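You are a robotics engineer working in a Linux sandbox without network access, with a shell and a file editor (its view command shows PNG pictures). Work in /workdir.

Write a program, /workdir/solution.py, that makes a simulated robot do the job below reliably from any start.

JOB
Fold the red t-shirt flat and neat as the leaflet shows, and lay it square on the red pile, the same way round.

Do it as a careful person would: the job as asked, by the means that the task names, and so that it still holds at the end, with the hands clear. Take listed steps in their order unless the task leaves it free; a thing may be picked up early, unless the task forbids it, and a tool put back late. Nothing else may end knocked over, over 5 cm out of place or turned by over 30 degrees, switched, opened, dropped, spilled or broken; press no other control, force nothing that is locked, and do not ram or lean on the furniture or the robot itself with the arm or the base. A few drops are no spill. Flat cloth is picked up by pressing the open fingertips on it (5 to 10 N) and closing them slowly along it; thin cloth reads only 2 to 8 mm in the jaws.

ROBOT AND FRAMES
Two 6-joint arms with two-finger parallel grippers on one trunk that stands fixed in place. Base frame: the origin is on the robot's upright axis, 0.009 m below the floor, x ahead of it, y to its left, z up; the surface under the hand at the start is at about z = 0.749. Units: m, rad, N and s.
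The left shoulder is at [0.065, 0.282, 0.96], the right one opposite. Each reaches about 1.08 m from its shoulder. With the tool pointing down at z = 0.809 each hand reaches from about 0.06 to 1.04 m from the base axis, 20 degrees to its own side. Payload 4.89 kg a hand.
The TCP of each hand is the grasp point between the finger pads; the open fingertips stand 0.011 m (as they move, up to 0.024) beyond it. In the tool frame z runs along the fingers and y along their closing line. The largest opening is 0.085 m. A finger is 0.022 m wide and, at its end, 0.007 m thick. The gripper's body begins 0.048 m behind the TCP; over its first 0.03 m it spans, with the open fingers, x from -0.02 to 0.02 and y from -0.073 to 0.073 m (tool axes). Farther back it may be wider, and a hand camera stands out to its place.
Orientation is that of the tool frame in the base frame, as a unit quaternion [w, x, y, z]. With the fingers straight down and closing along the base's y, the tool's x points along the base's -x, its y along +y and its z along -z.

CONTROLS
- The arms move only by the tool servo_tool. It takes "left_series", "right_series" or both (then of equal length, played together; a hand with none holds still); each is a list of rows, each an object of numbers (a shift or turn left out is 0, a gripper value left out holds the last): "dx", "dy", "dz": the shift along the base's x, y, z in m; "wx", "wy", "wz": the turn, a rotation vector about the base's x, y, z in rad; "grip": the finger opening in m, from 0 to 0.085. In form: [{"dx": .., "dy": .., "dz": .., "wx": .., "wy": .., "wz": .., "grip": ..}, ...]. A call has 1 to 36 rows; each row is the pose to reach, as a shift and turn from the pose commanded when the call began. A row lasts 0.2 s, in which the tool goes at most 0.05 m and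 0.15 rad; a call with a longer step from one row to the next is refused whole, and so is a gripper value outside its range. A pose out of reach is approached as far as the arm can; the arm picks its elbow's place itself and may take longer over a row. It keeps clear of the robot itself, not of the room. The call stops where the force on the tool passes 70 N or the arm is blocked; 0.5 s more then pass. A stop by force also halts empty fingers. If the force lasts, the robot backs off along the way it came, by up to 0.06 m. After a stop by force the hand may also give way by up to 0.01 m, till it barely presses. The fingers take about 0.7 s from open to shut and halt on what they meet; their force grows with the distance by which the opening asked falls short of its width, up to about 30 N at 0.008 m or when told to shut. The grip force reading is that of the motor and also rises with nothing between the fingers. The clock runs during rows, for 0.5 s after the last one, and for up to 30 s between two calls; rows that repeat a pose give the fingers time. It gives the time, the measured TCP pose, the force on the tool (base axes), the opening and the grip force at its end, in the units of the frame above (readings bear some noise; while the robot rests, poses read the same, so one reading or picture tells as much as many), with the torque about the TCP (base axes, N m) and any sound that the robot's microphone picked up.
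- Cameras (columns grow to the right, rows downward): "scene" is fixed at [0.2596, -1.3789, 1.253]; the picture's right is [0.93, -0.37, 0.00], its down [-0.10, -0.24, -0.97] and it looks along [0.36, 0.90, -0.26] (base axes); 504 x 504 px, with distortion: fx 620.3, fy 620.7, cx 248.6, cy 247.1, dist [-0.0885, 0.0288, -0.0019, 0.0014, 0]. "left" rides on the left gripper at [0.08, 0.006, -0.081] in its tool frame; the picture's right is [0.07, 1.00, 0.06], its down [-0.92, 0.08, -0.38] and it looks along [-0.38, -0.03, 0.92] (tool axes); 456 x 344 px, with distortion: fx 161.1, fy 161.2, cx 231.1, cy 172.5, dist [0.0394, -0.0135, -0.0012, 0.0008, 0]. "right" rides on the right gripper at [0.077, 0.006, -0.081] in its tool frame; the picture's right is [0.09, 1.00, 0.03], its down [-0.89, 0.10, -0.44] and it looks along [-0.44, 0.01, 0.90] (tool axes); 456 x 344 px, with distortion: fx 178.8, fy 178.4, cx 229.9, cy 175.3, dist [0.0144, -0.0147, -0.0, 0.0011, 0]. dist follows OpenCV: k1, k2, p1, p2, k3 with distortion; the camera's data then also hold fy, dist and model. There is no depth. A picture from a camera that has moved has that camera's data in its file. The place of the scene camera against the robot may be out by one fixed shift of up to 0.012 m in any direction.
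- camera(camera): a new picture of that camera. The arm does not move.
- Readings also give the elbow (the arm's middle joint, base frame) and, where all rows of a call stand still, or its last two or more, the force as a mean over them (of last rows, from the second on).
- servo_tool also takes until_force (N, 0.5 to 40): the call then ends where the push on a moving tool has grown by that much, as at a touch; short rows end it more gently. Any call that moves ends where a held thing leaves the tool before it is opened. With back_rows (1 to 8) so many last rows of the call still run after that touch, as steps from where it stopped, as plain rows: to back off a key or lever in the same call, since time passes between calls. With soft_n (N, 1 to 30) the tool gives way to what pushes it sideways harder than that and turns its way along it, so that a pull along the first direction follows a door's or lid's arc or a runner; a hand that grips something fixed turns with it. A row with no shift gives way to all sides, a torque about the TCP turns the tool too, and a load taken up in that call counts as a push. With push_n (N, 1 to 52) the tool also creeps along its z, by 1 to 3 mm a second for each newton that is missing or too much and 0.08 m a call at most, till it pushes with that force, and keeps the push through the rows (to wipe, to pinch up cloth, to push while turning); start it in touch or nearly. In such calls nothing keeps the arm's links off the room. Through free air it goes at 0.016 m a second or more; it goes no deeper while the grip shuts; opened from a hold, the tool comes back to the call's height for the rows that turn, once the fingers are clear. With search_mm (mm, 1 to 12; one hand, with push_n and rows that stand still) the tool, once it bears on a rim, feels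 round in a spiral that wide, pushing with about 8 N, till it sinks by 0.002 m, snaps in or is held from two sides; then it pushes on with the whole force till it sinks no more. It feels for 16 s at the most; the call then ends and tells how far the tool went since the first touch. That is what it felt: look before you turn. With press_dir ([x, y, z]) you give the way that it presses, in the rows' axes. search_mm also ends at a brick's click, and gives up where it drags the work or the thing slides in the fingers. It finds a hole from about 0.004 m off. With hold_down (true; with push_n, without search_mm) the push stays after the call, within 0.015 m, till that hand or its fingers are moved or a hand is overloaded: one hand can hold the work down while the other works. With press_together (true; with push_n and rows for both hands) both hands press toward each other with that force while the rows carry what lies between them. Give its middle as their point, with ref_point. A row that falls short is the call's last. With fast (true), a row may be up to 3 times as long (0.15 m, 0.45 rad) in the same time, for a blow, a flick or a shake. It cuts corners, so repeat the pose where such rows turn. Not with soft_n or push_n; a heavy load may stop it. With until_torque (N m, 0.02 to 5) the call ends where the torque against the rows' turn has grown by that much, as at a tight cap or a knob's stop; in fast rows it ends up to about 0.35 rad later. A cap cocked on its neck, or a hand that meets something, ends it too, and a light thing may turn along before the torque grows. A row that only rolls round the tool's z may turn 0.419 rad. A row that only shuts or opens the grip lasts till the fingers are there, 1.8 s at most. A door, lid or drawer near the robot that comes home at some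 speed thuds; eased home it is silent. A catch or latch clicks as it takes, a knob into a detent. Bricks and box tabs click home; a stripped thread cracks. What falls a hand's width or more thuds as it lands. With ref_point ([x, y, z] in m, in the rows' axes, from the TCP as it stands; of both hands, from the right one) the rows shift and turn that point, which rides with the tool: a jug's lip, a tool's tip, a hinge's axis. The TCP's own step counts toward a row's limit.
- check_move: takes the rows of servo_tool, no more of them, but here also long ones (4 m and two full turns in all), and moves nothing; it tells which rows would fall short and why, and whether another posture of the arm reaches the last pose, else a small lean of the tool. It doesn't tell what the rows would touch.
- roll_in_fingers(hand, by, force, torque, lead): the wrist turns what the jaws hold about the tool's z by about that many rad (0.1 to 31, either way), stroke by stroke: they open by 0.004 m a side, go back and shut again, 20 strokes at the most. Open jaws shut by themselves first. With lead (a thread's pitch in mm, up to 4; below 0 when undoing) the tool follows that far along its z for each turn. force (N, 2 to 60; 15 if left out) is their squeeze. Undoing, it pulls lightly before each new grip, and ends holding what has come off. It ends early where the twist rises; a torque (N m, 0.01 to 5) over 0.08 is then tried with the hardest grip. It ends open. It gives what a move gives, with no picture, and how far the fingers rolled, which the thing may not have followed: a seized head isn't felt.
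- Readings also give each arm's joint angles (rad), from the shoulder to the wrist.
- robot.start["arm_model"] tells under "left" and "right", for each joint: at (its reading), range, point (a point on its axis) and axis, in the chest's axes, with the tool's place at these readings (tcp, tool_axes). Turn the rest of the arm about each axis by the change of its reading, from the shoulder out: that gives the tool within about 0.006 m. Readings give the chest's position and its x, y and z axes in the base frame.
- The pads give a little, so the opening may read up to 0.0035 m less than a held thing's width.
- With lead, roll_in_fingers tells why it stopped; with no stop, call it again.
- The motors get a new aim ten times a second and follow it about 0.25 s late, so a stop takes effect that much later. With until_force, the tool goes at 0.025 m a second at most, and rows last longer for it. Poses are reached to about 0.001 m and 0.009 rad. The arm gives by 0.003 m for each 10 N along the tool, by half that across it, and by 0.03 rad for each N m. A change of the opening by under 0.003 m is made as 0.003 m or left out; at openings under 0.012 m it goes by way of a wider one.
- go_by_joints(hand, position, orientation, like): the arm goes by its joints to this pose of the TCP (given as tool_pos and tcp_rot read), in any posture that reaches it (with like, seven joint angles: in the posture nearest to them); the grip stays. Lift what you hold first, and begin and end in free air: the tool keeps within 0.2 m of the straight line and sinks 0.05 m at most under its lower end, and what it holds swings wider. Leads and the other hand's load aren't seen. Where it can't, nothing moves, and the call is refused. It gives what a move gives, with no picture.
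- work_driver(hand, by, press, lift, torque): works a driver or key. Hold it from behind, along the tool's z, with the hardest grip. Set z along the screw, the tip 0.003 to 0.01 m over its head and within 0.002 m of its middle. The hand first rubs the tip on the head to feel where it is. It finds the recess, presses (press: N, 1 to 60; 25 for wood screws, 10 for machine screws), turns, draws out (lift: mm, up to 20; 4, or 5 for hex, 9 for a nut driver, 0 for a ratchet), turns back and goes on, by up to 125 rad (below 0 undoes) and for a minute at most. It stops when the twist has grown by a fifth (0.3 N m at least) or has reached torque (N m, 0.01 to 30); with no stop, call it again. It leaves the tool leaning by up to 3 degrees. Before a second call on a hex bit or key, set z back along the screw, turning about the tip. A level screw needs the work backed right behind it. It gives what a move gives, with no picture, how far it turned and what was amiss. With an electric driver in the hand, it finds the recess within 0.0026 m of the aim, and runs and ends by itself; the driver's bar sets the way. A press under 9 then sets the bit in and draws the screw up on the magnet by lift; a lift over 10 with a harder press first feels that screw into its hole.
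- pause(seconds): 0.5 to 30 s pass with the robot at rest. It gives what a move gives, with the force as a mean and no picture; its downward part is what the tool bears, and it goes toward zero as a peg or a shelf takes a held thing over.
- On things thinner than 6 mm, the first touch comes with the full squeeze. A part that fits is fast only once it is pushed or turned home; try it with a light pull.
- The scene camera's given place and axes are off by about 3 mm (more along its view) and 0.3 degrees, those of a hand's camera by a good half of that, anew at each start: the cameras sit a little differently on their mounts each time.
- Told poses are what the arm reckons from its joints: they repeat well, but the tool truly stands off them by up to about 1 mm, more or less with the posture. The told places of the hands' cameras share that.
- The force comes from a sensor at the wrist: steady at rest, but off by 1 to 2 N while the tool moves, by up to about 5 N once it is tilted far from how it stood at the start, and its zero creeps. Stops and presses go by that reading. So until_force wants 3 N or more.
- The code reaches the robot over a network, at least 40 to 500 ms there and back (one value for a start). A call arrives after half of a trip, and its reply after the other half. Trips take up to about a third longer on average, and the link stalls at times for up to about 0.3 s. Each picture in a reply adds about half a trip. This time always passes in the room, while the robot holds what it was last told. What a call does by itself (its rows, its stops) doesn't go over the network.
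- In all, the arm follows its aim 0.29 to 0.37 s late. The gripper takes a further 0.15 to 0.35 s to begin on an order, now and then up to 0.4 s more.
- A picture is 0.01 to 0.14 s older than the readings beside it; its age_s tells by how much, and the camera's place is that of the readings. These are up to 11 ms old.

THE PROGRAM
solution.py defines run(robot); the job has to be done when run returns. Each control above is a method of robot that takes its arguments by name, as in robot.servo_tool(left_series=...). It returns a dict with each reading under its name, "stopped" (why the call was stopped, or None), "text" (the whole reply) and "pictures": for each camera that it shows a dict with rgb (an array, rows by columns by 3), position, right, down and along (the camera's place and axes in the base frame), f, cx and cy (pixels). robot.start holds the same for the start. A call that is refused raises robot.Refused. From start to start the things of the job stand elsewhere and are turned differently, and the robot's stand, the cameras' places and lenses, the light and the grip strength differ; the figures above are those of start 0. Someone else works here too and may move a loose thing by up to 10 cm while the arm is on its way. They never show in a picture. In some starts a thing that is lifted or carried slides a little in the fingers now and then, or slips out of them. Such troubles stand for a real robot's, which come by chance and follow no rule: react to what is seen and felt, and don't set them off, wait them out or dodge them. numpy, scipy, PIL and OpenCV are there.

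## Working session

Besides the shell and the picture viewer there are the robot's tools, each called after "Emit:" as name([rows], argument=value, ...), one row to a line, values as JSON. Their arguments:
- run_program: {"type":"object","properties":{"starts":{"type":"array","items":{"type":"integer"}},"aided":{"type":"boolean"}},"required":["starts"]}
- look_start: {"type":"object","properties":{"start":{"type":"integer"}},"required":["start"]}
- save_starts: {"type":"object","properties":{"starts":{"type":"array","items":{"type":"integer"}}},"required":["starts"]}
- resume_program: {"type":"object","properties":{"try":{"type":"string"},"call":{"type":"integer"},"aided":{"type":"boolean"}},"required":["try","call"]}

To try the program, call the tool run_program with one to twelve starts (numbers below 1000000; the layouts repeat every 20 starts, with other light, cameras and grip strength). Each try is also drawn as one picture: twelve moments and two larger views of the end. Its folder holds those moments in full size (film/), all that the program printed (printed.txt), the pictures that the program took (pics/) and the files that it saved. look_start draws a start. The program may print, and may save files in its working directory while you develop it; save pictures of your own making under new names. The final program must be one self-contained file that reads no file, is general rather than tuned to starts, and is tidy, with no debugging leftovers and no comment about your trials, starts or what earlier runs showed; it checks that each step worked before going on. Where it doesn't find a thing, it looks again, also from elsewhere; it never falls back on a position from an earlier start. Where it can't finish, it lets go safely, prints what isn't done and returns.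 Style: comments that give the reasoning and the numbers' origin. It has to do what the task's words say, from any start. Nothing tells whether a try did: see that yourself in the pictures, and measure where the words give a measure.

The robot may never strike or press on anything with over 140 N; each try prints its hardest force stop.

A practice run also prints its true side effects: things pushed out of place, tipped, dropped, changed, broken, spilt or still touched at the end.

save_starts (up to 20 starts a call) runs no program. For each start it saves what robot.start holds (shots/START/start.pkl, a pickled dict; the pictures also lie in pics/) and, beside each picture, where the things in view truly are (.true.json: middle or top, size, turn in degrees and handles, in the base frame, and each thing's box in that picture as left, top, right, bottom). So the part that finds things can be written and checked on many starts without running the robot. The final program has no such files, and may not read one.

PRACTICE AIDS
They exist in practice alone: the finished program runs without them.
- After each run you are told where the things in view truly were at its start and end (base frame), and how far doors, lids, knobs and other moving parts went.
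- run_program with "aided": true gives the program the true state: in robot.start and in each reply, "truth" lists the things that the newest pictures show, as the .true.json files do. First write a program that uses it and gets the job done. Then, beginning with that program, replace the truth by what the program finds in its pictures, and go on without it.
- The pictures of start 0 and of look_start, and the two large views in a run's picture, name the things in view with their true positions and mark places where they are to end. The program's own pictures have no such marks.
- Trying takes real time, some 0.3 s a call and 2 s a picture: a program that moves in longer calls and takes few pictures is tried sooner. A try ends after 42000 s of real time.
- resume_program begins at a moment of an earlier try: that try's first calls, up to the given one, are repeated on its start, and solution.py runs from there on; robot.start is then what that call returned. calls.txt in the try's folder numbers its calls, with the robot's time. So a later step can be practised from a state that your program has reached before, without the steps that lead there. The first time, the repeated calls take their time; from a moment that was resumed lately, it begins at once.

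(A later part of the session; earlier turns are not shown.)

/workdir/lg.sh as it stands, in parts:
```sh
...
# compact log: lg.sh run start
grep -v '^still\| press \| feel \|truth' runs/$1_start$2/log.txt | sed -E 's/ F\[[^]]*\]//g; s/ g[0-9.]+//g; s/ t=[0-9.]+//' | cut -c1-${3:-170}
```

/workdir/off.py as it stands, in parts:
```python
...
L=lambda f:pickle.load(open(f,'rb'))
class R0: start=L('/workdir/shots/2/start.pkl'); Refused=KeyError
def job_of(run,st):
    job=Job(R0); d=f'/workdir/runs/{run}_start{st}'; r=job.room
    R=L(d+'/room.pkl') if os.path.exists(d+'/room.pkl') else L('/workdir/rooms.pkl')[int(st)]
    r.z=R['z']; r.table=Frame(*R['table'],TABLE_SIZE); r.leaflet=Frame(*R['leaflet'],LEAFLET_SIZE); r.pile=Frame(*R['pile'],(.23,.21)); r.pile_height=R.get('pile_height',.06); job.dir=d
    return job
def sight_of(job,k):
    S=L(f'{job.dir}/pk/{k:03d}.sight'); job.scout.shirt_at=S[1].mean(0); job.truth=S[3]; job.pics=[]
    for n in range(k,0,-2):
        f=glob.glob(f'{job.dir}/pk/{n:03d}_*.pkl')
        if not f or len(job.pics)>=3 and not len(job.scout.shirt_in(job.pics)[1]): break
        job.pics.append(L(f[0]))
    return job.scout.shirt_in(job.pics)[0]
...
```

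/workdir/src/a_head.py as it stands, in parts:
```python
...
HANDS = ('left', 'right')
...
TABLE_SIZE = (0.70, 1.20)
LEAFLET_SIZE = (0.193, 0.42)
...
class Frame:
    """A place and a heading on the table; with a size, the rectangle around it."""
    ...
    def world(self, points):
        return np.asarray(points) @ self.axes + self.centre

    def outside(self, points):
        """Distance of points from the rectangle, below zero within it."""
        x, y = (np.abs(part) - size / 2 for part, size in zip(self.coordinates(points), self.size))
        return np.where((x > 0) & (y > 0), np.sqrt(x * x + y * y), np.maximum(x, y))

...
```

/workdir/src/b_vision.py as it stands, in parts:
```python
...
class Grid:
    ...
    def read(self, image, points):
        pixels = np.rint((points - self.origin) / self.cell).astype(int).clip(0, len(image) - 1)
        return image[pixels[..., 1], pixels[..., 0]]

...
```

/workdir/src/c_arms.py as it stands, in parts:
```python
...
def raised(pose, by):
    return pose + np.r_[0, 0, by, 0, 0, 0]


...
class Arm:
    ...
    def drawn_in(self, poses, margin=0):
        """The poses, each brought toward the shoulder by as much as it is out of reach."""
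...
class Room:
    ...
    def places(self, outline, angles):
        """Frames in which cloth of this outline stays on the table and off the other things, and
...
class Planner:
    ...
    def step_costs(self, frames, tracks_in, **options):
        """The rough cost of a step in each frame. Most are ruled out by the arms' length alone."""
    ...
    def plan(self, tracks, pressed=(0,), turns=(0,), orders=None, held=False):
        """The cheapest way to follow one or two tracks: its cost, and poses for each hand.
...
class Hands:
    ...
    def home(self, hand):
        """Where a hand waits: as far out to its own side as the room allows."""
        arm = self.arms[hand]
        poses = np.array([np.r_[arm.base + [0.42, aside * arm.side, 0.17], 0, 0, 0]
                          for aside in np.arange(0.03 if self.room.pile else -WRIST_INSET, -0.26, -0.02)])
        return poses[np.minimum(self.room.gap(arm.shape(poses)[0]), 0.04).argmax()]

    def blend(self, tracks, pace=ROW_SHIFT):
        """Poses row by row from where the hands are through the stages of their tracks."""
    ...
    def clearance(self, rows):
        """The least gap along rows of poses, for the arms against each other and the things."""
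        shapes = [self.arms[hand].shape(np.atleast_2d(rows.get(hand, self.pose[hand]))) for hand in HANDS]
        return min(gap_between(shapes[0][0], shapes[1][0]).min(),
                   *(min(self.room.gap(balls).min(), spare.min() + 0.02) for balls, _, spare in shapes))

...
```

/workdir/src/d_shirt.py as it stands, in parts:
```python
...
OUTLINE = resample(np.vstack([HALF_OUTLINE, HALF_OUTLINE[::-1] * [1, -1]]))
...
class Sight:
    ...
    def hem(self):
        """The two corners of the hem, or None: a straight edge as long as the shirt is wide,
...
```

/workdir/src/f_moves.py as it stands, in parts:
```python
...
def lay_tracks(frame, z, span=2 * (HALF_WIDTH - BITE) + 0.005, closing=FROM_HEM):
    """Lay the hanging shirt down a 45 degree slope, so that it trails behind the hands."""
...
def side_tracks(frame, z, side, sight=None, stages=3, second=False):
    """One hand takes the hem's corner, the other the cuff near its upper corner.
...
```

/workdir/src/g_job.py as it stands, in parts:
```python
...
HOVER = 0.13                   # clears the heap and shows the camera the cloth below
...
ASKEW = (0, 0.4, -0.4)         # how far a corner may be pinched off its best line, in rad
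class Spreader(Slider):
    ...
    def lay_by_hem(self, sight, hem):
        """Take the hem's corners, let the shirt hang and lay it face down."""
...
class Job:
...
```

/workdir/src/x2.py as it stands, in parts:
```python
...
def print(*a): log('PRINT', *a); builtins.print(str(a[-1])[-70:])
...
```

View /workdir/v/a.png

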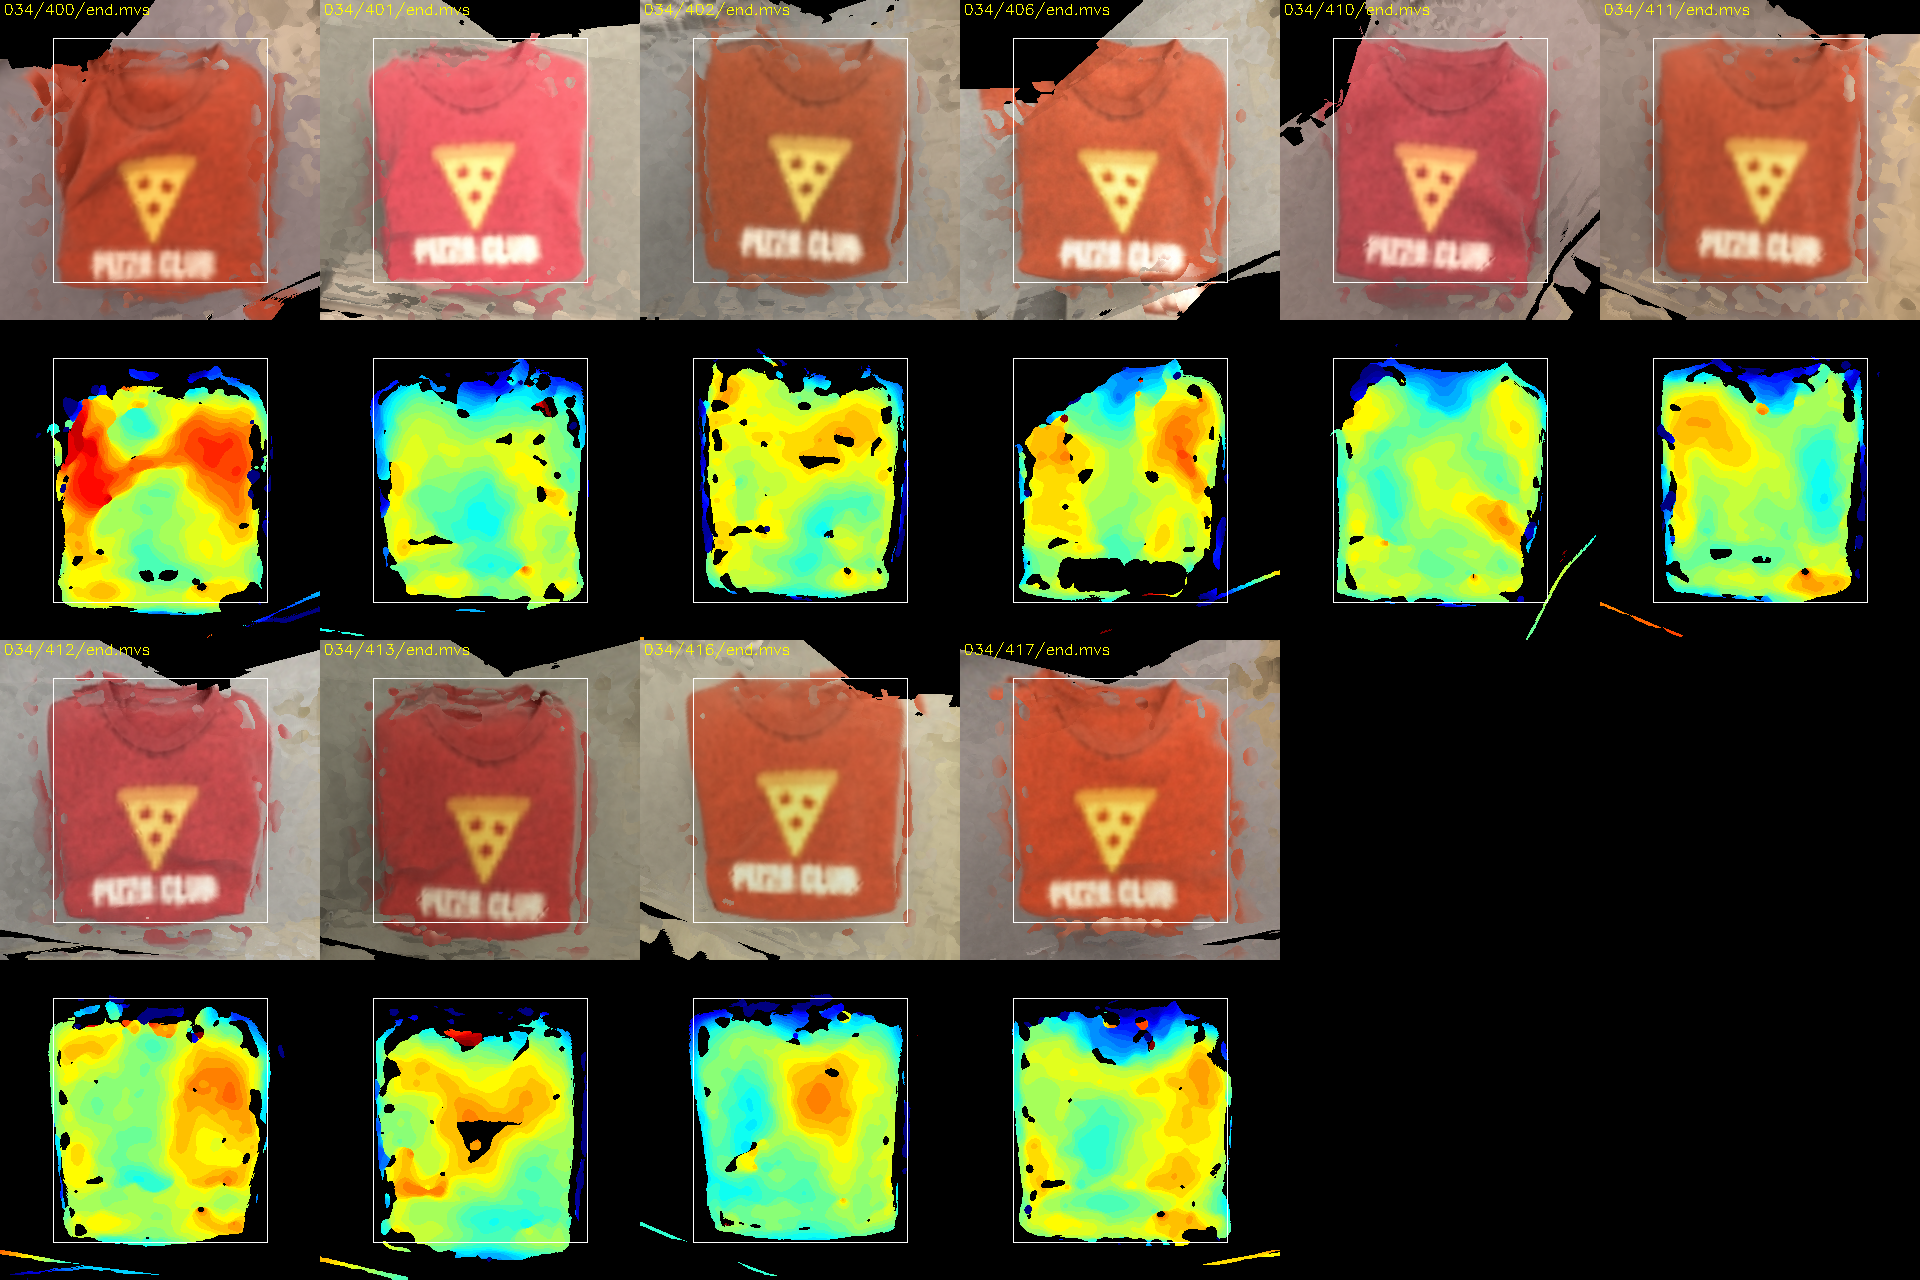

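```bash
cd /workdir && for s in 400 401 402 406 410 415 419; do echo "== $s:" $(grep '>>\|PRINT Trying' runs/034_start$s/log.txt | sed 's/PRINT Trying again:/x !/' | cut -d' ' -f2 | cut -c1-9); done; cat sights.py | cut -c1-250; python3 - <<'EOF'
import pickle,glob
R=pickle.load(open('/workdir/rooms.pkl','rb'))
for f in glob.glob('/workdir/runs/034*/room.pkl'): R[int(f.split('start')[1].split('/')[0])]=pickle.load(open(f,'rb'))
pickle.dump(R,open('/workdir/rooms.pkl','wb'))
EOF
```

```text
== 400: shake_out lay_by_he lay_by_he fold_side fold_side fold_hem put_on_pi push_home push_home push_home push_home
== 401: shake_out lay_by_he fold_side fold_side fold_hem bring_wit fold_hem put_on_pi
== 402: shake_out lay_by_he fold_side fold_side fold_hem put_on_pi ! put_down put_on_pi ! put_down put_on_pi
== 406: shake_out lay_by_he shake_out fetch bring_wit shake_out lay_by_he fold_side fold_side fold_hem bring_wit fold_hem put_on_pi bring_wit put_on_pi
== 410: shake_out lay_by_he fold_side fold_side fold_hem bring_wit fold_hem put_on_pi
== 415: shake_out lay_by_he shake_out fetch bring_wit shake_out lay_by_he fold_side fold_side shake_out lay_by_he lay_by_he shake_out shake_out lay_by_he fold_side fold_side bring_wit lay_by_he fold_side fold_side ! put_down fold_side ! put_down put_down
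== 419: shake_out lay_by_he fold_side fold_side bring_wit shake_out shake_out lay_by_he fetch bring_wit lay_by_he fold_side fold_side bring_wit shake_out shake_out fetch bring_wit shake_out lay_by_he fetch bring_wit lay_by_he lay_by_he shake_out shake_out lay_by_he ! put_down lay_by_he ! put_down shake_out fetch bring_wit shake_out fetch bring_wit shake_out fetch bring_wit shake_out fetch bring_wit shake_out put_down
"""sights.py cols half res 'glob of .sight' : top views (x up, y left)"""
import sys,glob,pickle,os,tools,numpy as np,cv2
n,half,res=int(sys.argv[1]),float(sys.argv[2]),float(sys.argv[3]); ims=[]
for g in sys.argv[4:]:
  for f in sorted(glob.glob(g)):
    z,rim,pr,t=pickle.load(open(f,'rb'))[:4]; k=int(os.path.basename(f)[:3]); c=(rim.max(0)+rim.min(0))/2
    ps=[pickle.load(open(q,'rb')) for q in sorted(glob.glob(os.path.dirname(f)+'/*.pkl')) if k-3<=int(os.path.basename(q)[:3])<=k]
    A=dict(x0=c[0]-half,x1=c[0]+half,y0=c[1]-half,y1=c[1]+half,res=res)
    def hid(p): return 1-tools.ortho(p,z+.005,rgb=1-p['hidden'],**A)
    ps.sort(key=lambda p:hid(p).mean()); im=tools.ortho(ps[0],z+.005,**A)
    if len(ps)>1: h=hid(ps[0])>0; im[h]=tools.ortho(ps[1],z+.005,**A)[h]
    px=lambda q:np.stack([(A['y1']-np.array(q)[...,1])/res,(A['x1']-np.array(q)[...,0])/res],-1).round().astype(int)
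    for q in px(rim[::4]): cv2.circle(im,tuple(q),0,(0,255,0))
    if t:
        for j,q in enumerate(t['own_corners']+[t['neck']]): cv2.circle(im,tuple(px(q)),2,(0,0,255),-1); cv2.putText(im,'0123n'[j],tuple(px(q)+3),0,.4,(255,255,255))
    cv2.putText(im,f.split('start')[-1].replace('pk/','')[:-6]+(f" top {1000*(t['top_z']-z):.0f}" if t else ''),(3,14),0,.5,(255,255,0),1); ims.append(im)
tools.save('v/a.png',tools.grid(ims,n))
```

```bash
cd /workdir && python3 sights.py 7 0.38 0.003 'runs/034_start415/pk/*.sight' && cp v/a.png v/b.png && python3 sights.py 7 0.38 0.003 'runs/034_start419/pk/*.sight'; cp v/a.png v/c.png; grep '^fit\|^slide\|>>\|PRINT' runs/034_start415/log.txt | cut -c1-100 | sed 's/ cpu.*//' | tr '\n' ';' | sed 's/  */ /g'
```

```text
>> shake_out;>> lay_by_hem;fit [0.486 0.207] 0.183 [0.878 0.15 ] 246.6;>> shake_out;>> fetch;>> bring_within_reach;slide [0. 0.] 0.0 [0.078 0.276] -21.0;fit [0.486 0.207] 0.172 [0.923 0.129] 237.4;>> shake_out;>> lay_by_hem;fit [0.486 0.527] 0.013 [0.771 0.058] 252.8;fit [0.486 0.367] 0.076 [0.844 0.033] 253.2;fit [0.486 0.367] 0.059 [0.733 0.084] 238.8;>> fold_side;fit [0.486 0.367] 0.044 [0.816 0.071] 263.9;fit [0.486 0.367] 0.025 [0.743 0.08 ] 264.9;>> fold_side;fit [0.486 0.207] 0.072 [0.748 0.087] 253.9;>> shake_out;>> lay_by_hem;fit [0.486 0.527] 0.094 [0.751 0.038] 125.8;fit [0.486 0.367] 0.152 [ 0.7 -0.019] 135.3;fit [0.486 0.367] 0.161 [0.8 0.085] 136.6;>> lay_by_hem;fit [0.486 0.527] 0.037 [0.788 0.082] 258.8;fit [0.486 0.367] 0.077 [0.86 0.052] 259.6;fit [0.486 0.367] 0.115 [0.734 0.119] 234.0;>> shake_out;>> shake_out;>> lay_by_hem;fit [0.486 0.527] 0.014 [0.774 0.055] 252.8;fit [0.486 0.367] 0.084 [0.85 0.032] 253.8;fit [0.486 0.367] 0.115 [0.721 0.087] 232.3;>> fold_side;fit [0.486 0.367] 0.043 [0.825 0.052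] 263.1;fit [0.486 0.367] 0.021 [0.75 0.068] 262.4;>> fold_side;>> bring_within_reach;slide [0.75 0.068] 262.0 [0.761 0.021] 309.0;fit [0.486 0.367] 0.049 [0.813 0.077] 308.7;fit [0.486 0.367] 0.053 [0.756 0.026] 308.0;>> lay_by_hem;fit [0.486 0.527] 0.01 [0.777 0.067] 254.5;fit [0.486 0.367] 0.083 [0.854 0.043] 255.7;fit [0.486 0.367] 0.116 [0.724 0.1 ] 234.1;>> fold_side;fit [0.486 0.367] 0.041 [0.815 0.083] 268.5;fit [0.486 0.367] 0.031 [0.74 0.092] 268.7;fit [0.486 0.207] 0.052 [0.774 0.09 ] 256.5;>> fold_side;PRINT Trying again: an edge of the shirt is not where it should be;>> put_down;fit [0.486 0.367] 0.04 [0.816 0.08 ] 269.4;fit [0.486 0.367] 0.03 [0.739 0.086] 268.7;>> fold_side;PRINT Trying again: an edge of the shirt is not where it should be;>> put_down;PRINT Not done: folding the shirt and laying it on the pile (time).;>> put_down;
```

View /workdir/v/b.png

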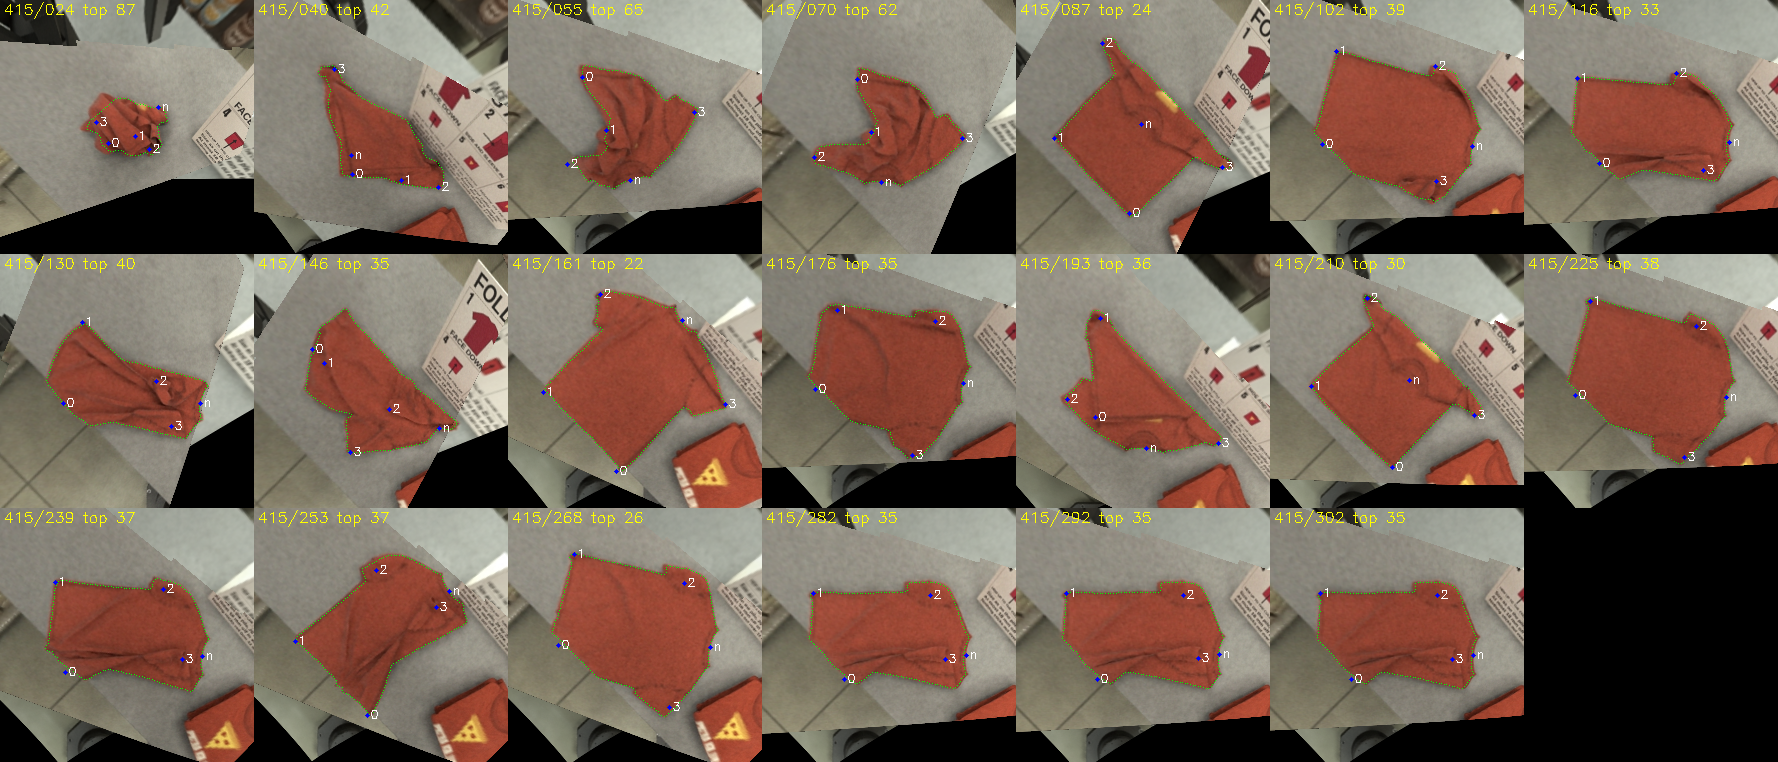

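View /workdir/v/c.png

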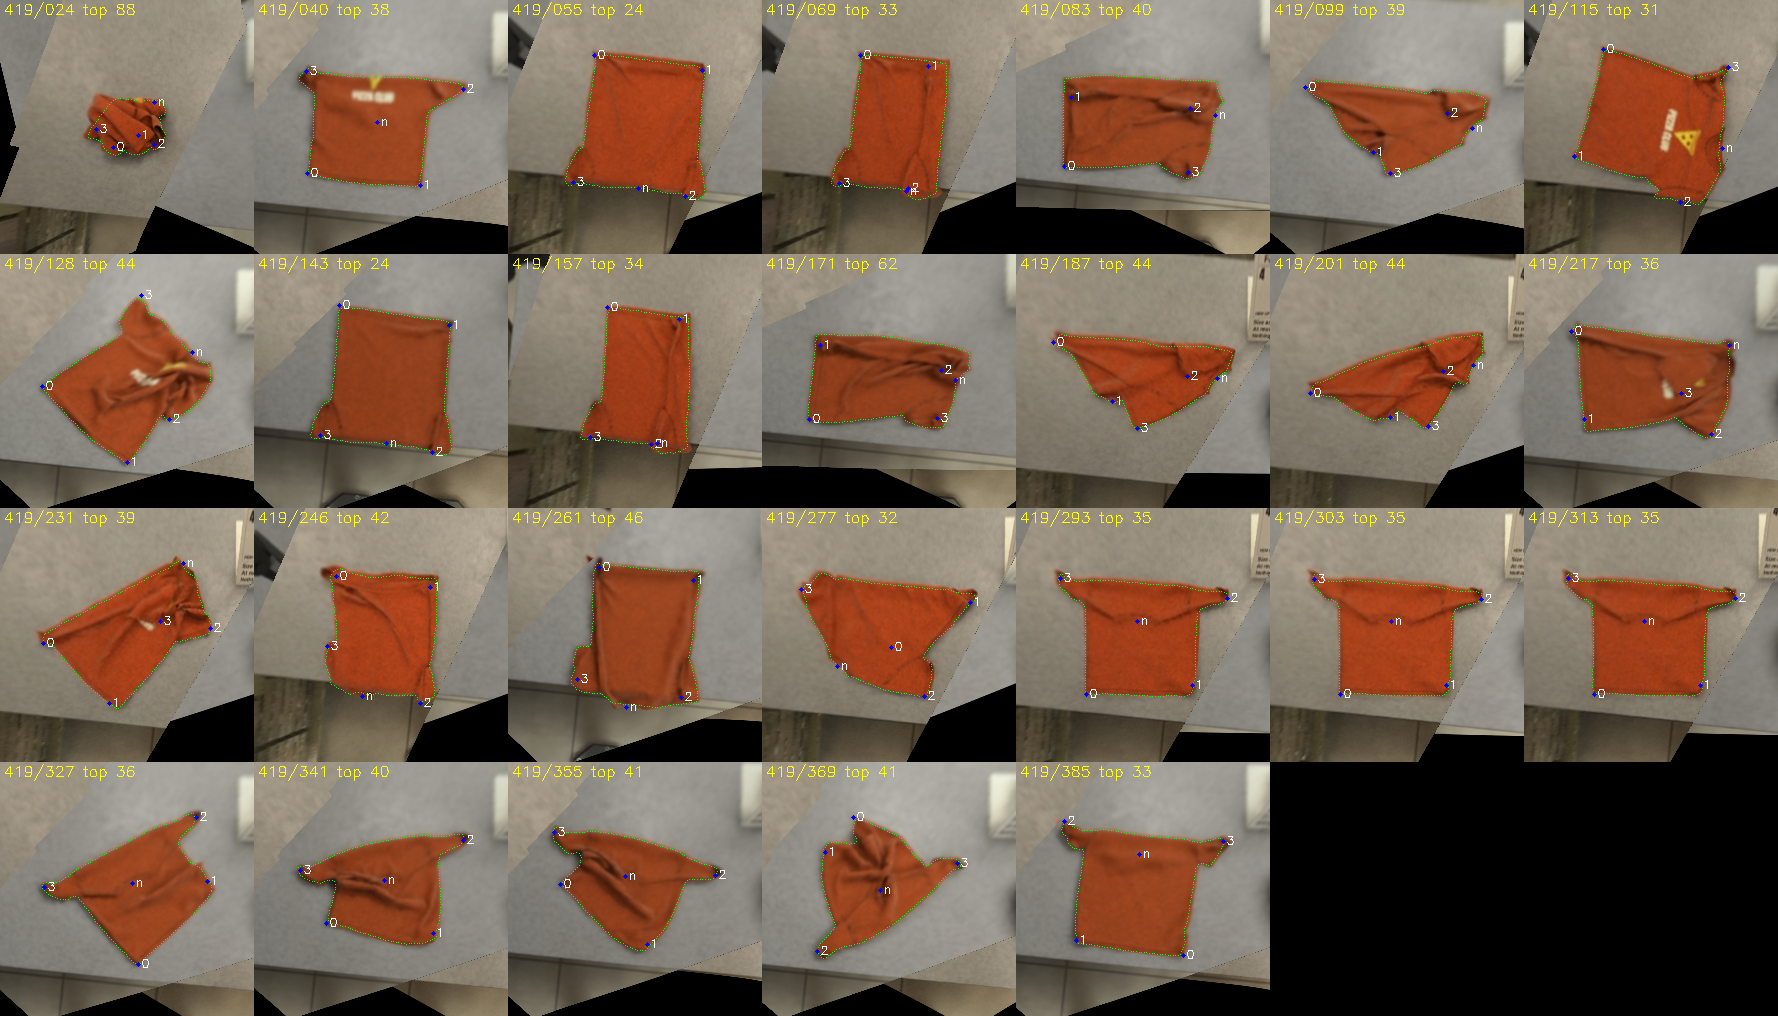

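```bash
cd /workdir && cat > stands.py <<'EOF'
import json,glob,sys,os,numpy as np
rows=[]
for s in sorted(map(int,os.listdir('/workdir/shots'))):
    T={}
    for f in glob.glob(f'/workdir/shots/{s}/pics/*.true.json'):
        d=json.load(open(f)); d=d if isinstance(d,list) else d.get('things',d)
        for t in d:
            if 'shirt' in t['name']: T[t['name']]=t
    h=T.get('red t-shirt'); p=T.get('folded red t-shirt')
    rows.append((s,h and h['centre'][:2],p and p['centre'][:2],p and p['yaw']))
print(len(rows))
for r in rows:
    if not r[1] or r[1][0]>float(sys.argv[1]): print(r[0]%20,r)
print(np.histogram([r[1][0] for r in rows if r[1]],np.arange(.45,1.06,.05)))
EOF
python3 stands.py 0.78
```

```text
110
7 (7, [0.853, -0.213], [0.542, -0.577], -115.0)
18 (18, [0.912, -0.069], [0.482, -0.322], -143.0)
19 (19, [0.982, 0.034], [0.893, -0.518], -76.0)
7 (27, [0.853, -0.213], [0.542, -0.577], -115.0)
18 (38, [0.919, -0.062], [0.794, -0.546], -98.0)
1 (201, [0.964, 0.011], None, None)
7 (207, [0.917, -0.137], [0.606, -0.501], -115.0)
19 (219, [0.982, 0.033], None, None)
3 (223, [0.813, -0.036], [0.779, -0.507], -80.0)
7 (227, [0.911, -0.066], [0.6, -0.43], -115.0)
18 (238, [0.919, -0.062], None, None)
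1 (241, [0.964, 0.011], None, None)
7 (247, [1.04, 0.087], [0.729, -0.277], -115.0)
18 (258, [0.919, -0.062], None, None)
3 (303, [0.813, -0.036], None, None)
7 (307, [0.911, -0.066], [0.6, -0.43], -115.0)
19 (319, [0.982, 0.033], None, None)
(array([ 0,  3, 21, 29, 37,  3,  0,  2,  2,  7,  5,  1]), array([0.45, 0.5 , 0.55, 0.6 , 0.65, 0.7 , 0.75, 0.8 , 0.85, 0.9 , 0.95,
       1.  , 1.05]))
```

Emit:
save_starts(starts=[500,501,502,503,504,505,506,507,508,509,510,511,512,513,514,515,516,517,518,519])

```text
shots/500: start.pkl, pics/000_scene.true.json, pics/000_right.true.json, pics/000_left.true.json
shots/501: start.pkl, pics/000_scene.true.json, pics/000_right.true.json, pics/000_left.true.json
shots/502: start.pkl, pics/000_scene.true.json, pics/000_right.true.json, pics/000_left.true.json
shots/503: start.pkl, pics/000_scene.true.json, pics/000_right.true.json, pics/000_left.true.json
shots/504: start.pkl, pics/000_scene.true.json, pics/000_right.true.json, pics/000_left.true.json
shots/505: start.pkl, pics/000_scene.true.json, pics/000_right.true.json, pics/000_left.true.json
shots/506: start.pkl, pics/000_scene.true.json, pics/000_right.true.json, pics/000_left.true.json
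shots/507: start.pkl, pics/000_scene.true.json, pics/000_right.true.json, pics/000_left.true.json
shots/508: start.pkl, pics/000_scene.true.json, pics/000_right.true.json, pics/000_left.true.json
shots/509: start.pkl, pics/000_scene.true.json, pics/000_right.true.json, pics/000_left.true.json
shots/510: start.pkl, pics/000_scene.true.json, pics/000_right.true.json, pics/000_left.true.json
shots/511: start.pkl, pics/000_scene.true.json, pics/000_right.true.json, pics/000_left.true.json
shots/512: start.pkl, pics/000_scene.true.json, pics/000_right.true.json, pics/000_left.true.json
shots/513: start.pkl, pics/000_scene.true.json, pics/000_right.true.json, pics/000_left.true.json
shots/514: start.pkl, pics/000_scene.true.json, pics/000_right.true.json, pics/000_left.true.json
shots/515: start.pkl, pics/000_scene.true.json, pics/000_right.true.json, pics/000_left.true.json
shots/516: start.pkl, pics/000_scene.true.json, pics/000_right.true.json, pics/000_left.true.json
shots/517: start.pkl, pics/000_scene.true.json, pics/000_right.true.json, pics/000_left.true.json
shots/518: start.pkl, pics/000_scene.true.json, pics/000_right.true.json, pics/000_left.true.json
shots/519: start.pkl, pics/000_scene.true.json, pics/000_right.true.json, pics/000_left.true.json
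```

Emit:
save_starts(starts=[520,521,522,523,524,525,526,527,528,529,530,531,532,533,534,535,536,537,538,539])

```text
shots/520: start.pkl, pics/000_scene.true.json, pics/000_right.true.json, pics/000_left.true.json
shots/521: start.pkl, pics/000_scene.true.json, pics/000_right.true.json, pics/000_left.true.json
shots/522: start.pkl, pics/000_scene.true.json, pics/000_right.true.json, pics/000_left.true.json
shots/523: start.pkl, pics/000_scene.true.json, pics/000_right.true.json, pics/000_left.true.json
shots/524: start.pkl, pics/000_scene.true.json, pics/000_right.true.json, pics/000_left.true.json
shots/525: start.pkl, pics/000_scene.true.json, pics/000_right.true.json, pics/000_left.true.json
shots/526: start.pkl, pics/000_scene.true.json, pics/000_right.true.json, pics/000_left.true.json
shots/527: start.pkl, pics/000_scene.true.json, pics/000_right.true.json, pics/000_left.true.json
shots/528: start.pkl, pics/000_scene.true.json, pics/000_right.true.json, pics/000_left.true.json
shots/529: start.pkl, pics/000_scene.true.json, pics/000_right.true.json, pics/000_left.true.json
shots/530: start.pkl, pics/000_scene.true.json, pics/000_right.true.json, pics/000_left.true.json
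shots/531: start.pkl, pics/000_scene.true.json, pics/000_right.true.json, pics/000_left.true.json
shots/532: start.pkl, pics/000_scene.true.json, pics/000_right.true.json, pics/000_left.true.json
shots/533: start.pkl, pics/000_scene.true.json, pics/000_right.true.json, pics/000_left.true.json
shots/534: start.pkl, pics/000_scene.true.json, pics/000_right.true.json, pics/000_left.true.json
shots/535: start.pkl, pics/000_scene.true.json, pics/000_right.true.json, pics/000_left.true.json
shots/536: start.pkl, pics/000_scene.true.json, pics/000_right.true.json, pics/000_left.true.json
shots/537: start.pkl, pics/000_scene.true.json, pics/000_right.true.json, pics/000_left.true.json
shots/538: start.pkl, pics/000_scene.true.json, pics/000_right.true.json, pics/000_left.true.json
shots/539: start.pkl, pics/000_scene.true.json, pics/000_right.true.json, pics/000_left.true.json
```

Emit:
save_starts(starts=[540,541,542,543,544,545,546,547,548,549,550,551,552,553,554,555,556,557,558,559])

```text
shots/540: start.pkl, pics/000_scene.true.json, pics/000_right.true.json, pics/000_left.true.json
shots/541: start.pkl, pics/000_scene.true.json, pics/000_right.true.json, pics/000_left.true.json
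shots/542: start.pkl, pics/000_scene.true.json, pics/000_right.true.json, pics/000_left.true.json
shots/543: start.pkl, pics/000_scene.true.json, pics/000_right.true.json, pics/000_left.true.json
shots/544: start.pkl, pics/000_scene.true.json, pics/000_right.true.json, pics/000_left.true.json
shots/545: start.pkl, pics/000_scene.true.json, pics/000_right.true.json, pics/000_left.true.json
shots/546: start.pkl, pics/000_scene.true.json, pics/000_right.true.json, pics/000_left.true.json
shots/547: start.pkl, pics/000_scene.true.json, pics/000_right.true.json, pics/000_left.true.json
shots/548: start.pkl, pics/000_scene.true.json, pics/000_right.true.json, pics/000_left.true.json
shots/549: start.pkl, pics/000_scene.true.json, pics/000_right.true.json, pics/000_left.true.json
shots/550: start.pkl, pics/000_scene.true.json, pics/000_right.true.json, pics/000_left.true.json
shots/551: start.pkl, pics/000_scene.true.json, pics/000_right.true.json, pics/000_left.true.json
shots/552: start.pkl, pics/000_scene.true.json, pics/000_right.true.json, pics/000_left.true.json
shots/553: start.pkl, pics/000_scene.true.json, pics/000_right.true.json, pics/000_left.true.json
shots/554: start.pkl, pics/000_scene.true.json, pics/000_right.true.json, pics/000_left.true.json
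shots/555: start.pkl, pics/000_scene.true.json, pics/000_right.true.json, pics/000_left.true.json
shots/556: start.pkl, pics/000_scene.true.json, pics/000_right.true.json, pics/000_left.true.json
shots/557: start.pkl, pics/000_scene.true.json, pics/000_right.true.json, pics/000_left.true.json
shots/558: start.pkl, pics/000_scene.true.json, pics/000_right.true.json, pics/000_left.true.json
shots/559: start.pkl, pics/000_scene.true.json, pics/000_right.true.json, pics/000_left.true.json
```

```bash
cd /workdir && cat > derive.py <<'EOF'
"""rooms of saved starts, from a surveyed room of the same layout"""
import json,glob,sys,os,pickle,numpy as np,re
R=pickle.load(open('/workdir/rooms.pkl','rb')); H={}
for s in sorted(map(int,os.listdir('/workdir/shots'))):
    for f in glob.glob(f'/workdir/shots/{s}/pics/*.true.json'):
        d=json.load(open(f)); d=d if isinstance(d,list) else d.get('things',d)
        for t in d:
            if t['name']=='red t-shirt': H[s]=np.array(t['own_corners']+[t['neck']])
saved=set(H); src={}
for f in sorted(glob.glob('/workdir/runs/0[23]*/room.pkl')):
    s=int(f.split('start')[1].split('/')[0]); m=re.search(r'truth (\[\[.*?\]\]) (\[.*?\])',open(f[:-8]+'log.txt').read())
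    if m:
        H[s]=np.array(eval(m[1])+[eval(m[2])])
        if s%20 not in src or H[s][:,0].mean()<.8: src[s%20]=s; R[s]=pickle.load(open(f,'rb'))
c=lambda p:p[...,0]+1j*p[...,1]; groups={}
for s in sorted(H):
    k=src.get(s%20)
    if s not in R and k:
        a,b=c(H[k]),c(H[s]); r=((b-b.mean())*np.conj(a-a.mean())).sum(); r/=abs(r); T=lambda F:((lambda q:np.array([q.real,q.imag]))((c(np.array(F[0]))-a.mean())*r+b.mean()),F[1]+np.angle(r))
        R[s]=dict(z=R[k]['z']+(H[s]-H[k])[:,2].mean(),**{n:T(R[k][n]) for n in('table','leaflet','pile','heap')})
    if s in R:
        for g in groups:
            if np.abs(H[g]-H[s])[:,:2].max()<.012 and g%20==s%20: groups[g].append(s); break
        else: groups[s]=[s]
pickle.dump(R,open('/workdir/rooms.pkl','wb')); pickle.dump(groups,open('/workdir/groups.pkl','wb'))
print(len(H),'starts',len(groups),'stands')
for g,v in sorted(groups.items(),key=lambda x:x[0]%20):
    t=R[g]['table']; rim=t[0]@[np.cos(t[1]),np.sin(t[1])]-.35
    if rim>.47 or abs(t[1])>.3: print(g%20,v,'rim',round(rim,2),'ang',round(np.degrees(t[1])),'heap',np.round(R[g]['heap'][0],2),'pile',np.round(R[g]['pile'][0],2))
EOF
python3 derive.py
```

```text
183 starts 39 stands
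1 [201, 241, 501] rim -1.21 ang -181 heap [0.97 0.01] pile [1.04 0.39]
3 [223, 303] rim 0.52 ang 1 heap [ 0.81 -0.03] pile [ 0.77 -0.52]
7 [7, 27, 507, 527, 547] rim 0.51 ang -40 heap [ 0.85 -0.21] pile [ 0.53 -0.58]
7 [207] rim 0.5 ang -40 heap [ 0.92 -0.13] pile [ 0.59 -0.5 ]
7 [227, 307] rim 0.46 ang -40 heap [ 0.91 -0.07] pile [ 0.59 -0.43]
7 [247] rim 0.46 ang -40 heap [1.04 0.09] pile [ 0.72 -0.28]
8 [28] rim 0.53 ang 1 heap [0.82 0.07] pile [ 0.83 -0.45]
11 [11] rim 0.47 ang -3 heap [ 0.73 -0.04] pile [ 0.66 -0.52]
15 [415] rim 0.31 ang -46 heap [0.92 0.01] pile [ 0.5  -0.24]
18 [18] rim 0.37 ang -47 heap [ 0.91 -0.07] pile [ 0.48 -0.31]
18 [38, 238, 258] rim 0.61 ang -2 heap [ 0.91 -0.06] pile [ 0.78 -0.54]
19 [19, 219, 319, 419] rim 0.7 ang -6 heap [0.98 0.03] pile [ 0.89 -0.52]
```

```bash
cd /workdir && grep '\] pinch' runs/034_start402/log.txt | cut -c1-200 | sed -E 's/ t=[0-9.]+//'; for s in 400 401 406 410 411 412 413 416 417; do grep '\] pinch' runs/034_start$s/log.txt | tail -2 | grep -o 'w0[.0-9]* g[.0-9]*' | tr '\n' ' '; echo; done
cat > t3.py <<'EOF'
exec(open('/workdir/off.py').read())
job=job_of('034',419); s=sight_of(job,293)
def press(sight,plan,*a):
    print({h:t[[0,1,4,5,8]] for h,t in plan.items()})
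    c,above=job.scout.planner.plan([[raised(t[0],HOVER)] for t in plan.values()],pressed=(),orders=[tuple(plan)],held=True); print(c,above); raise SystemExit
job.fingers.press=press
job.spreader.lay_by_hem(s,s.hem())
EOF
python3 t3.py
```

```text
#30 [519 +7.4] pinch l:[0.482 0.131 0.768] F[-1.5 0.3 6.2] w0.0031 g34.6 r:[0.583 -0.021 0.766] F[0.8 -2.1 7.5] w0.0031 g12.4 
#46 [1261 +3.1] pinch l:[0.659 0.221 0.765] F[1.8 -0.4 6.7] w0.0027 g8.0 r:[0.572 -0.049 0.765] F[1.7 -0.5 6.6] w0.0031 g8.3 
#61 [1699 +2.9] pinch l:[0.795 -0.022 0.765] F[1.1 -1.4 6.2] w0.0027 g8.0 r:[0.582 -0.201 0.765] F[1.3 -1.3 7.5] w0.0037 g13.7 
#75 [2022 +3.0] pinch l:[0.65 0.228 0.765] F[-0.6 0.9 6.2] w0.0024 g16.4 r:[0.331 0.1 0.765] F[-0.5 1.7 6.9] w0.0037 g36.0 
#89 [2345 +2.9] pinch l:[0.699 0.182 0.768] F[1.7 0.8 6.1] w0.0031 g36.0 r:[0.762 0.058 0.768] F[1.1 1.1 5.5] w0.0044 g35.5 
#106 [2833 +2.9] pinch l:[0.473 0.06 0.772] F[1.3 0.0 7.0] w0.0044 g35.8 r:[0.552 -0.077 0.77] F[0.5 1.9 7.3] w0.0071 g21.5 
#124 [3210 +2.9] pinch l:[0.464 0.053 0.772] F[1.2 -0.4 6.8] w0.0037 g35.0 r:[0.537 -0.086 0.77] F[0.8 1.2 7.4] w0.0068 g20.8 
#143 [3445 +2.9] pinch l:[0.45 0.048 0.771] F[1.5 -0.4 8.0] w0.0065 g18.4 r:[0.521 -0.086 0.77] F[1.7 1.4 8.5] w0.0071 g20.4 
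w0.0032 g14.2 w0.0036 g31.4 w0.0076 g22.3 w0.008 g26.7 
w0.0035 g10.9 w0.0035 g34.0 w0.0075 g21.6 w0.008 g25.8 
w0.0033 g8.8 w0.0037 g35.5 w0.0067 g31.0 w0.007 g22.8 
w0.0041 g7.6 w0.0032 g29.8 w0.0077 g28.3 w0.0077 g25.7 
w0.0037 g39.6 w0.0043 g39.9 w0.0068 g25.6 w0.0065 g34.0 
w0.0039 g36.3 w0.0032 g10.4 w0.0069 g23.4 w0.006 g18.7 
w0.0038 g8.2 w0.0035 g29.2 w0.0077 g26.7 w0.007 g25.2 
w0.0032 g40.7 w0.0038 g13.9 w0.0063 g26.2 w0.0066 g19.6 
w0.0029 g31.8 w0.0043 g10.8 w0.0067 g26.2 w0.0064 g26.4 Traceback (most recent call last):
  File "/workdir/t3.py", line 7, in <module>
    job.spreader.lay_by_hem(s,s.hem())
    ~~~~~~~~~~~~~~~~~~~~~~~^^^^^^^^^^^
  File "<string>", line 1656, in lay_by_hem
  File "<string>", line 1533, in lift
  File "<string>", line 1360, in pinch
  File "/workdir/t3.py", line 4, in press
    print({h:t[[0,1,4,5,8]] for h,t in plan.items()})
             ~^^^^^^^^^^^^^
IndexError: index 8 is out of bounds for axis 0 with size 8
```

```bash
cd /workdir && sed -i 's/5,8\]/5,7]/' t3.py && python3 t3.py
```

```text
{'right': array([[ 0.804,  0.171,  0.754, -0.013,  0.697, -0.079],
       [ 0.804,  0.149,  0.789, -0.013,  1.012,  0.   ],
       [ 0.53 , -0.071,  1.27 ,  3.046,  0.   ,  0.   ],
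       [ 0.789, -0.096,  1.01 ,  3.046,  0.065, -0.199],
       [ 1.048, -0.121,  0.765,  3.046,  0.525,  0.227]]), 'left': array([[ 0.798, -0.148,  0.754, -3.155,  0.141,  0.068],
       [ 0.798, -0.126,  0.789, -3.155,  0.065, -0.199],
       [ 0.558,  0.225,  1.27 , -0.096,  0.   ,  0.   ],
       [ 0.817,  0.2  ,  1.01 , -0.096,  0.   ,  0.   ],
       [ 1.077,  0.175,  0.765, -0.096,  0.777, -0.203]])}
0.3371279845874443 {'right': array([[ 0.804,  0.171,  0.884, -0.013,  0.867, -0.202]]), 'left': array([[ 0.798, -0.148,  0.884, -3.155,  0.31 , -0.055]])}
```

```bash
cd /workdir && cat > t4.py <<'EOF'
exec(open('/workdir/off.py').read())
job=job_of('034',419); H=job.hands
goals={'right':np.array([0.804,0.171,0.884,-0.013,0.867,-0.202]),'left':np.array([0.798,-0.148,0.884,-3.155,0.31,-0.055])}
for h in HANDS: H.pose[h]=H.home(h)
print(H.clearance(goals)); res=[]
for hs in itertools.product((.13,.34,.55),repeat=2):
  for styles in itertools.product(*[('direct','early','late')]*2):
    tracks={}
    for hand,style,height in zip(HANDS,styles,hs):
        leave,arrive=(raised(p,max(0,H.room.z+height-p[2])) for p in (H.pose[hand],goals[hand]))
        tracks[hand]=[leave,{'direct':(leave+arrive)/2,'early':arrive,'late':leave}[style],arrive,goals[hand]]
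    rows={h:H.arms[h].drawn_in(p) for h,p in H.blend(tracks,.04).items()}; res.append((round(H.clearance(rows),3),hs,styles))
print(sorted(res)[::-1][:4])
def job_room(i):
    job=Job(R0); R=L('rooms.pkl')[i]; r=job.room; r.z=R['z']; r.table=Frame(*R['table'],TABLE_SIZE); r.leaflet=Frame(*R['leaflet'],LEAFLET_SIZE); r.pile=Frame(*R['pile'],(.226,.206)); r.pile_height=.06; return job
OVERHANG=.2
for i in (19,415,18,247):
    job=job_room(i); r=job.room; P=job.scout.planner; print('room',i)
    for a in range(0,360,15):
        fs,_=r.places(OUTLINE,[r.table.angle+np.radians(a)]); c=P.step_costs(fs,lay_tracks,pressed=()); fs=fs[c<100]
        ov=[r.table.outside(f.world(OUTLINE[::6])).max() for f in fs]
        for k in np.argsort(ov)[:30]:
            f=fs[k]; l=P.plan(lay_tracks(f,r.z),pressed=())[0]
            if l<100:
                print('  ',a,'lay',round(l,1),'over',round(ov[k],3),f.centre,'single',[int(min(99,P.plan([t],turns=(0,.4,-.4,.8,-.8))[0])) for s in(1,-1) for t in side_tracks(f,r.z,s)],'both',[int(min(99,P.plan(side_tracks(f,r.z,s),turns=ASKEW)[0])) for s in(1,-1)]); break
EOF
python3 t4.py
```

```text
0.02162767211761052
[(np.float64(0.02), (0.34, 0.13), ('direct', 'late')), (np.float64(0.019), (0.55, 0.13), ('late', 'late')), (np.float64(0.019), (0.55, 0.13), ('late', 'early')), (np.float64(0.019), (0.55, 0.13), ('late', 'direct'))]
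room 19
   90 lay 6.4 over 0.171 [0.804 0.054] single [99, 99, 1, 99] both [99, 99]
   105 lay 7.1 over 0.166 [ 0.813 -0.158] single [0, 99, 4, 99] both [99, 99]
   120 lay 10.9 over 0.141 [ 0.847 -0.101] single [0, 99, 99, 4] both [99, 99]
   135 lay 6.0 over 0.157 [0.852 0.259] single [0, 99, 99, 99] both [99, 99]
   150 lay 5.2 over 0.124 [0.842 0.169] single [2, 99, 99, 1] both [99, 99]
   165 lay 8.2 over 0.1 [0.881 0.255] single [5, 99, 99, 99] both [99, 99]
   180 lay 5.1 over 0.096 [ 0.854 -0.014] single [5, 0, 99, 0] both [9, 99]
   195 lay 6.2 over 0.069 [ 0.873 -0.137] single [12, 1, 99, 0] both [99, 99]
   210 lay 5.7 over 0.095 [ 0.846 -0.105] single [99, 1, 3, 99] both [99, 99]
   225 lay 4.6 over 0.157 [ 0.817 -0.103] single [99, 1, 0, 99] both [99, 99]
   240 lay 3.2 over 0.202 [ 0.787 -0.1  ] single [8, 1, 0, 99] both [99, 99]
   255 lay 4.6 over 0.168 [ 0.815 -0.133] single [99, 2, 0, 99] both [99, 99]
   270 lay 7.6 over 0.114 [ 0.845 -0.136] single [7, 10, 99, 99] both [99, 99]
   285 lay 8.1 over 0.106 [ 0.825 -0.044] single [0, 99, 99, 99] both [99, 99]
room 415
   15 lay 4.3 over 0.156 [0.69  0.062] single [99, 0, 99, 1] both [99, 99]
   30 lay 3.2 over 0.174 [0.69  0.063] single [99, 0, 0, 0] both [99, 0]
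   45 lay 6.7 over 0.171 [0.733 0.105] single [99, 0, 1, 1] both [99, 2]
   135 lay 7.7 over 0.067 [0.837 0.086] single [0, 99, 99, 99] both [99, 99]
   150 lay 4.3 over 0.064 [0.793 0.086] single [0, 99, 99, 3] both [99, 99]
   165 lay 5.1 over 0.07 [0.814 0.107] single [0, 0, 99, 0] both [1, 99]
   180 lay 2.3 over 0.096 [0.728 0.065] single [0, 0, 2, 0] both [0, 99]
   195 lay 5.3 over 0.069 [0.835 0.127] single [2, 0, 99, 0] both [3, 99]
   210 lay 6.1 over 0.035 [0.812 0.063] single [10, 1, 4, 99] both [99, 99]
   225 lay 5.5 over 0.067 [0.812 0.062] single [7, 0, 2, 99] both [99, 99]
   240 lay 3.3 over 0.112 [0.77  0.062] single [6, 0, 0, 99] both [99, 99]
   255 lay 4.8 over 0.108 [0.77  0.061] single [9, 3, 0, 99] both [99, 99]
   270 lay 5.8 over 0.114 [0.75  0.082] single [4, 3, 99, 99] both [9, 99]
   285 lay 8.6 over 0.046 [0.814 0.102] single [7, 99, 99, 99] both [99, 99]
   300 lay 7.7 over 0.085 [0.815 0.102] single [4, 99, 99, 0] both [99, 99]
   315 lay 3.4 over 0.167 [0.731 0.103] single [0, 6, 99, 0] both [99, 99]
   330 lay 3.1 over 0.201 [0.71  0.124] single [99, 3, 99, 0] both [99, 99]
room 18
   45 lay 5.9 over 0.171 [0.748 0.022] single [99, 0, 1, 2] both [99, 3]
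   120 lay 7.8 over 0.141 [0.789 0.023] single [0, 99, 0, 99] both [99, 99]
   135 lay 5.7 over 0.127 [0.788 0.023] single [0, 99, 2, 8] both [99, 99]
   150 lay 4.1 over 0.094 [ 0.743 -0.018] single [1, 99, 2, 1] both [99, 3]
   165 lay 9.0 over 0.07 [ 0.785 -0.02 ] single [0, 0, 6, 0] both [1, 99]
   180 lay 5.4 over 0.096 [0.786 0.022] single [1, 0, 99, 0] both [1, 99]
   195 lay 5.6 over 0.069 [ 0.784 -0.021] single [4, 1, 99, 0] both [4, 99]
   210 lay 6.5 over 0.035 [ 0.826 -0.023] single [4, 0, 99, 99] both [6, 99]
   225 lay 3.6 over 0.067 [ 0.782 -0.064] single [5, 0, 2, 99] both [99, 99]
   240 lay 3.2 over 0.082 [ 0.804 -0.045] single [99, 1, 2, 99] both [99, 99]
   255 lay 3.3 over 0.138 [0.785 0.019] single [99, 2, 0, 99] both [99, 99]
   270 lay 12.5 over 0.114 [0.786 0.018] single [99, 1, 99, 99] both [99, 99]
   285 lay 14.2 over 0.046 [0.829 0.017] single [99, 99, 99, 99] both [99, 99]
   300 lay 3.6 over 0.085 [ 0.763 -0.045] single [4, 6, 99, 0] both [99, 99]
   315 lay 5.2 over 0.107 [ 0.786 -0.025] single [1, 99, 99, 1] both [99, 99]
   330 lay 8.0 over 0.111 [ 0.809 -0.004] single [0, 99, 99, 2] both [99, 99]
room 247
   135 lay 7.2 over 0.187 [0.823 0.133] single [1, 99, 5, 6] both [99, 99]
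   150 lay 5.1 over 0.154 [0.822 0.133] single [2, 99, 99, 2] both [99, 99]
   165 lay 4.8 over 0.16 [0.821 0.132] single [2, 99, 99, 0] both [99, 99]
   180 lay 4.8 over 0.126 [0.806 0.066] single [2, 0, 99, 0] both [2, 99]
   195 lay 3.5 over 0.129 [0.805 0.066] single [1, 0, 6, 99] both [1, 99]
   210 lay 4.9 over 0.125 [0.843 0.111] single [99, 1, 5, 99] both [99, 99]
   285 lay 10.9 over 0.106 [0.845 0.109] single [99, 4, 99, 99] both [99, 99]
```

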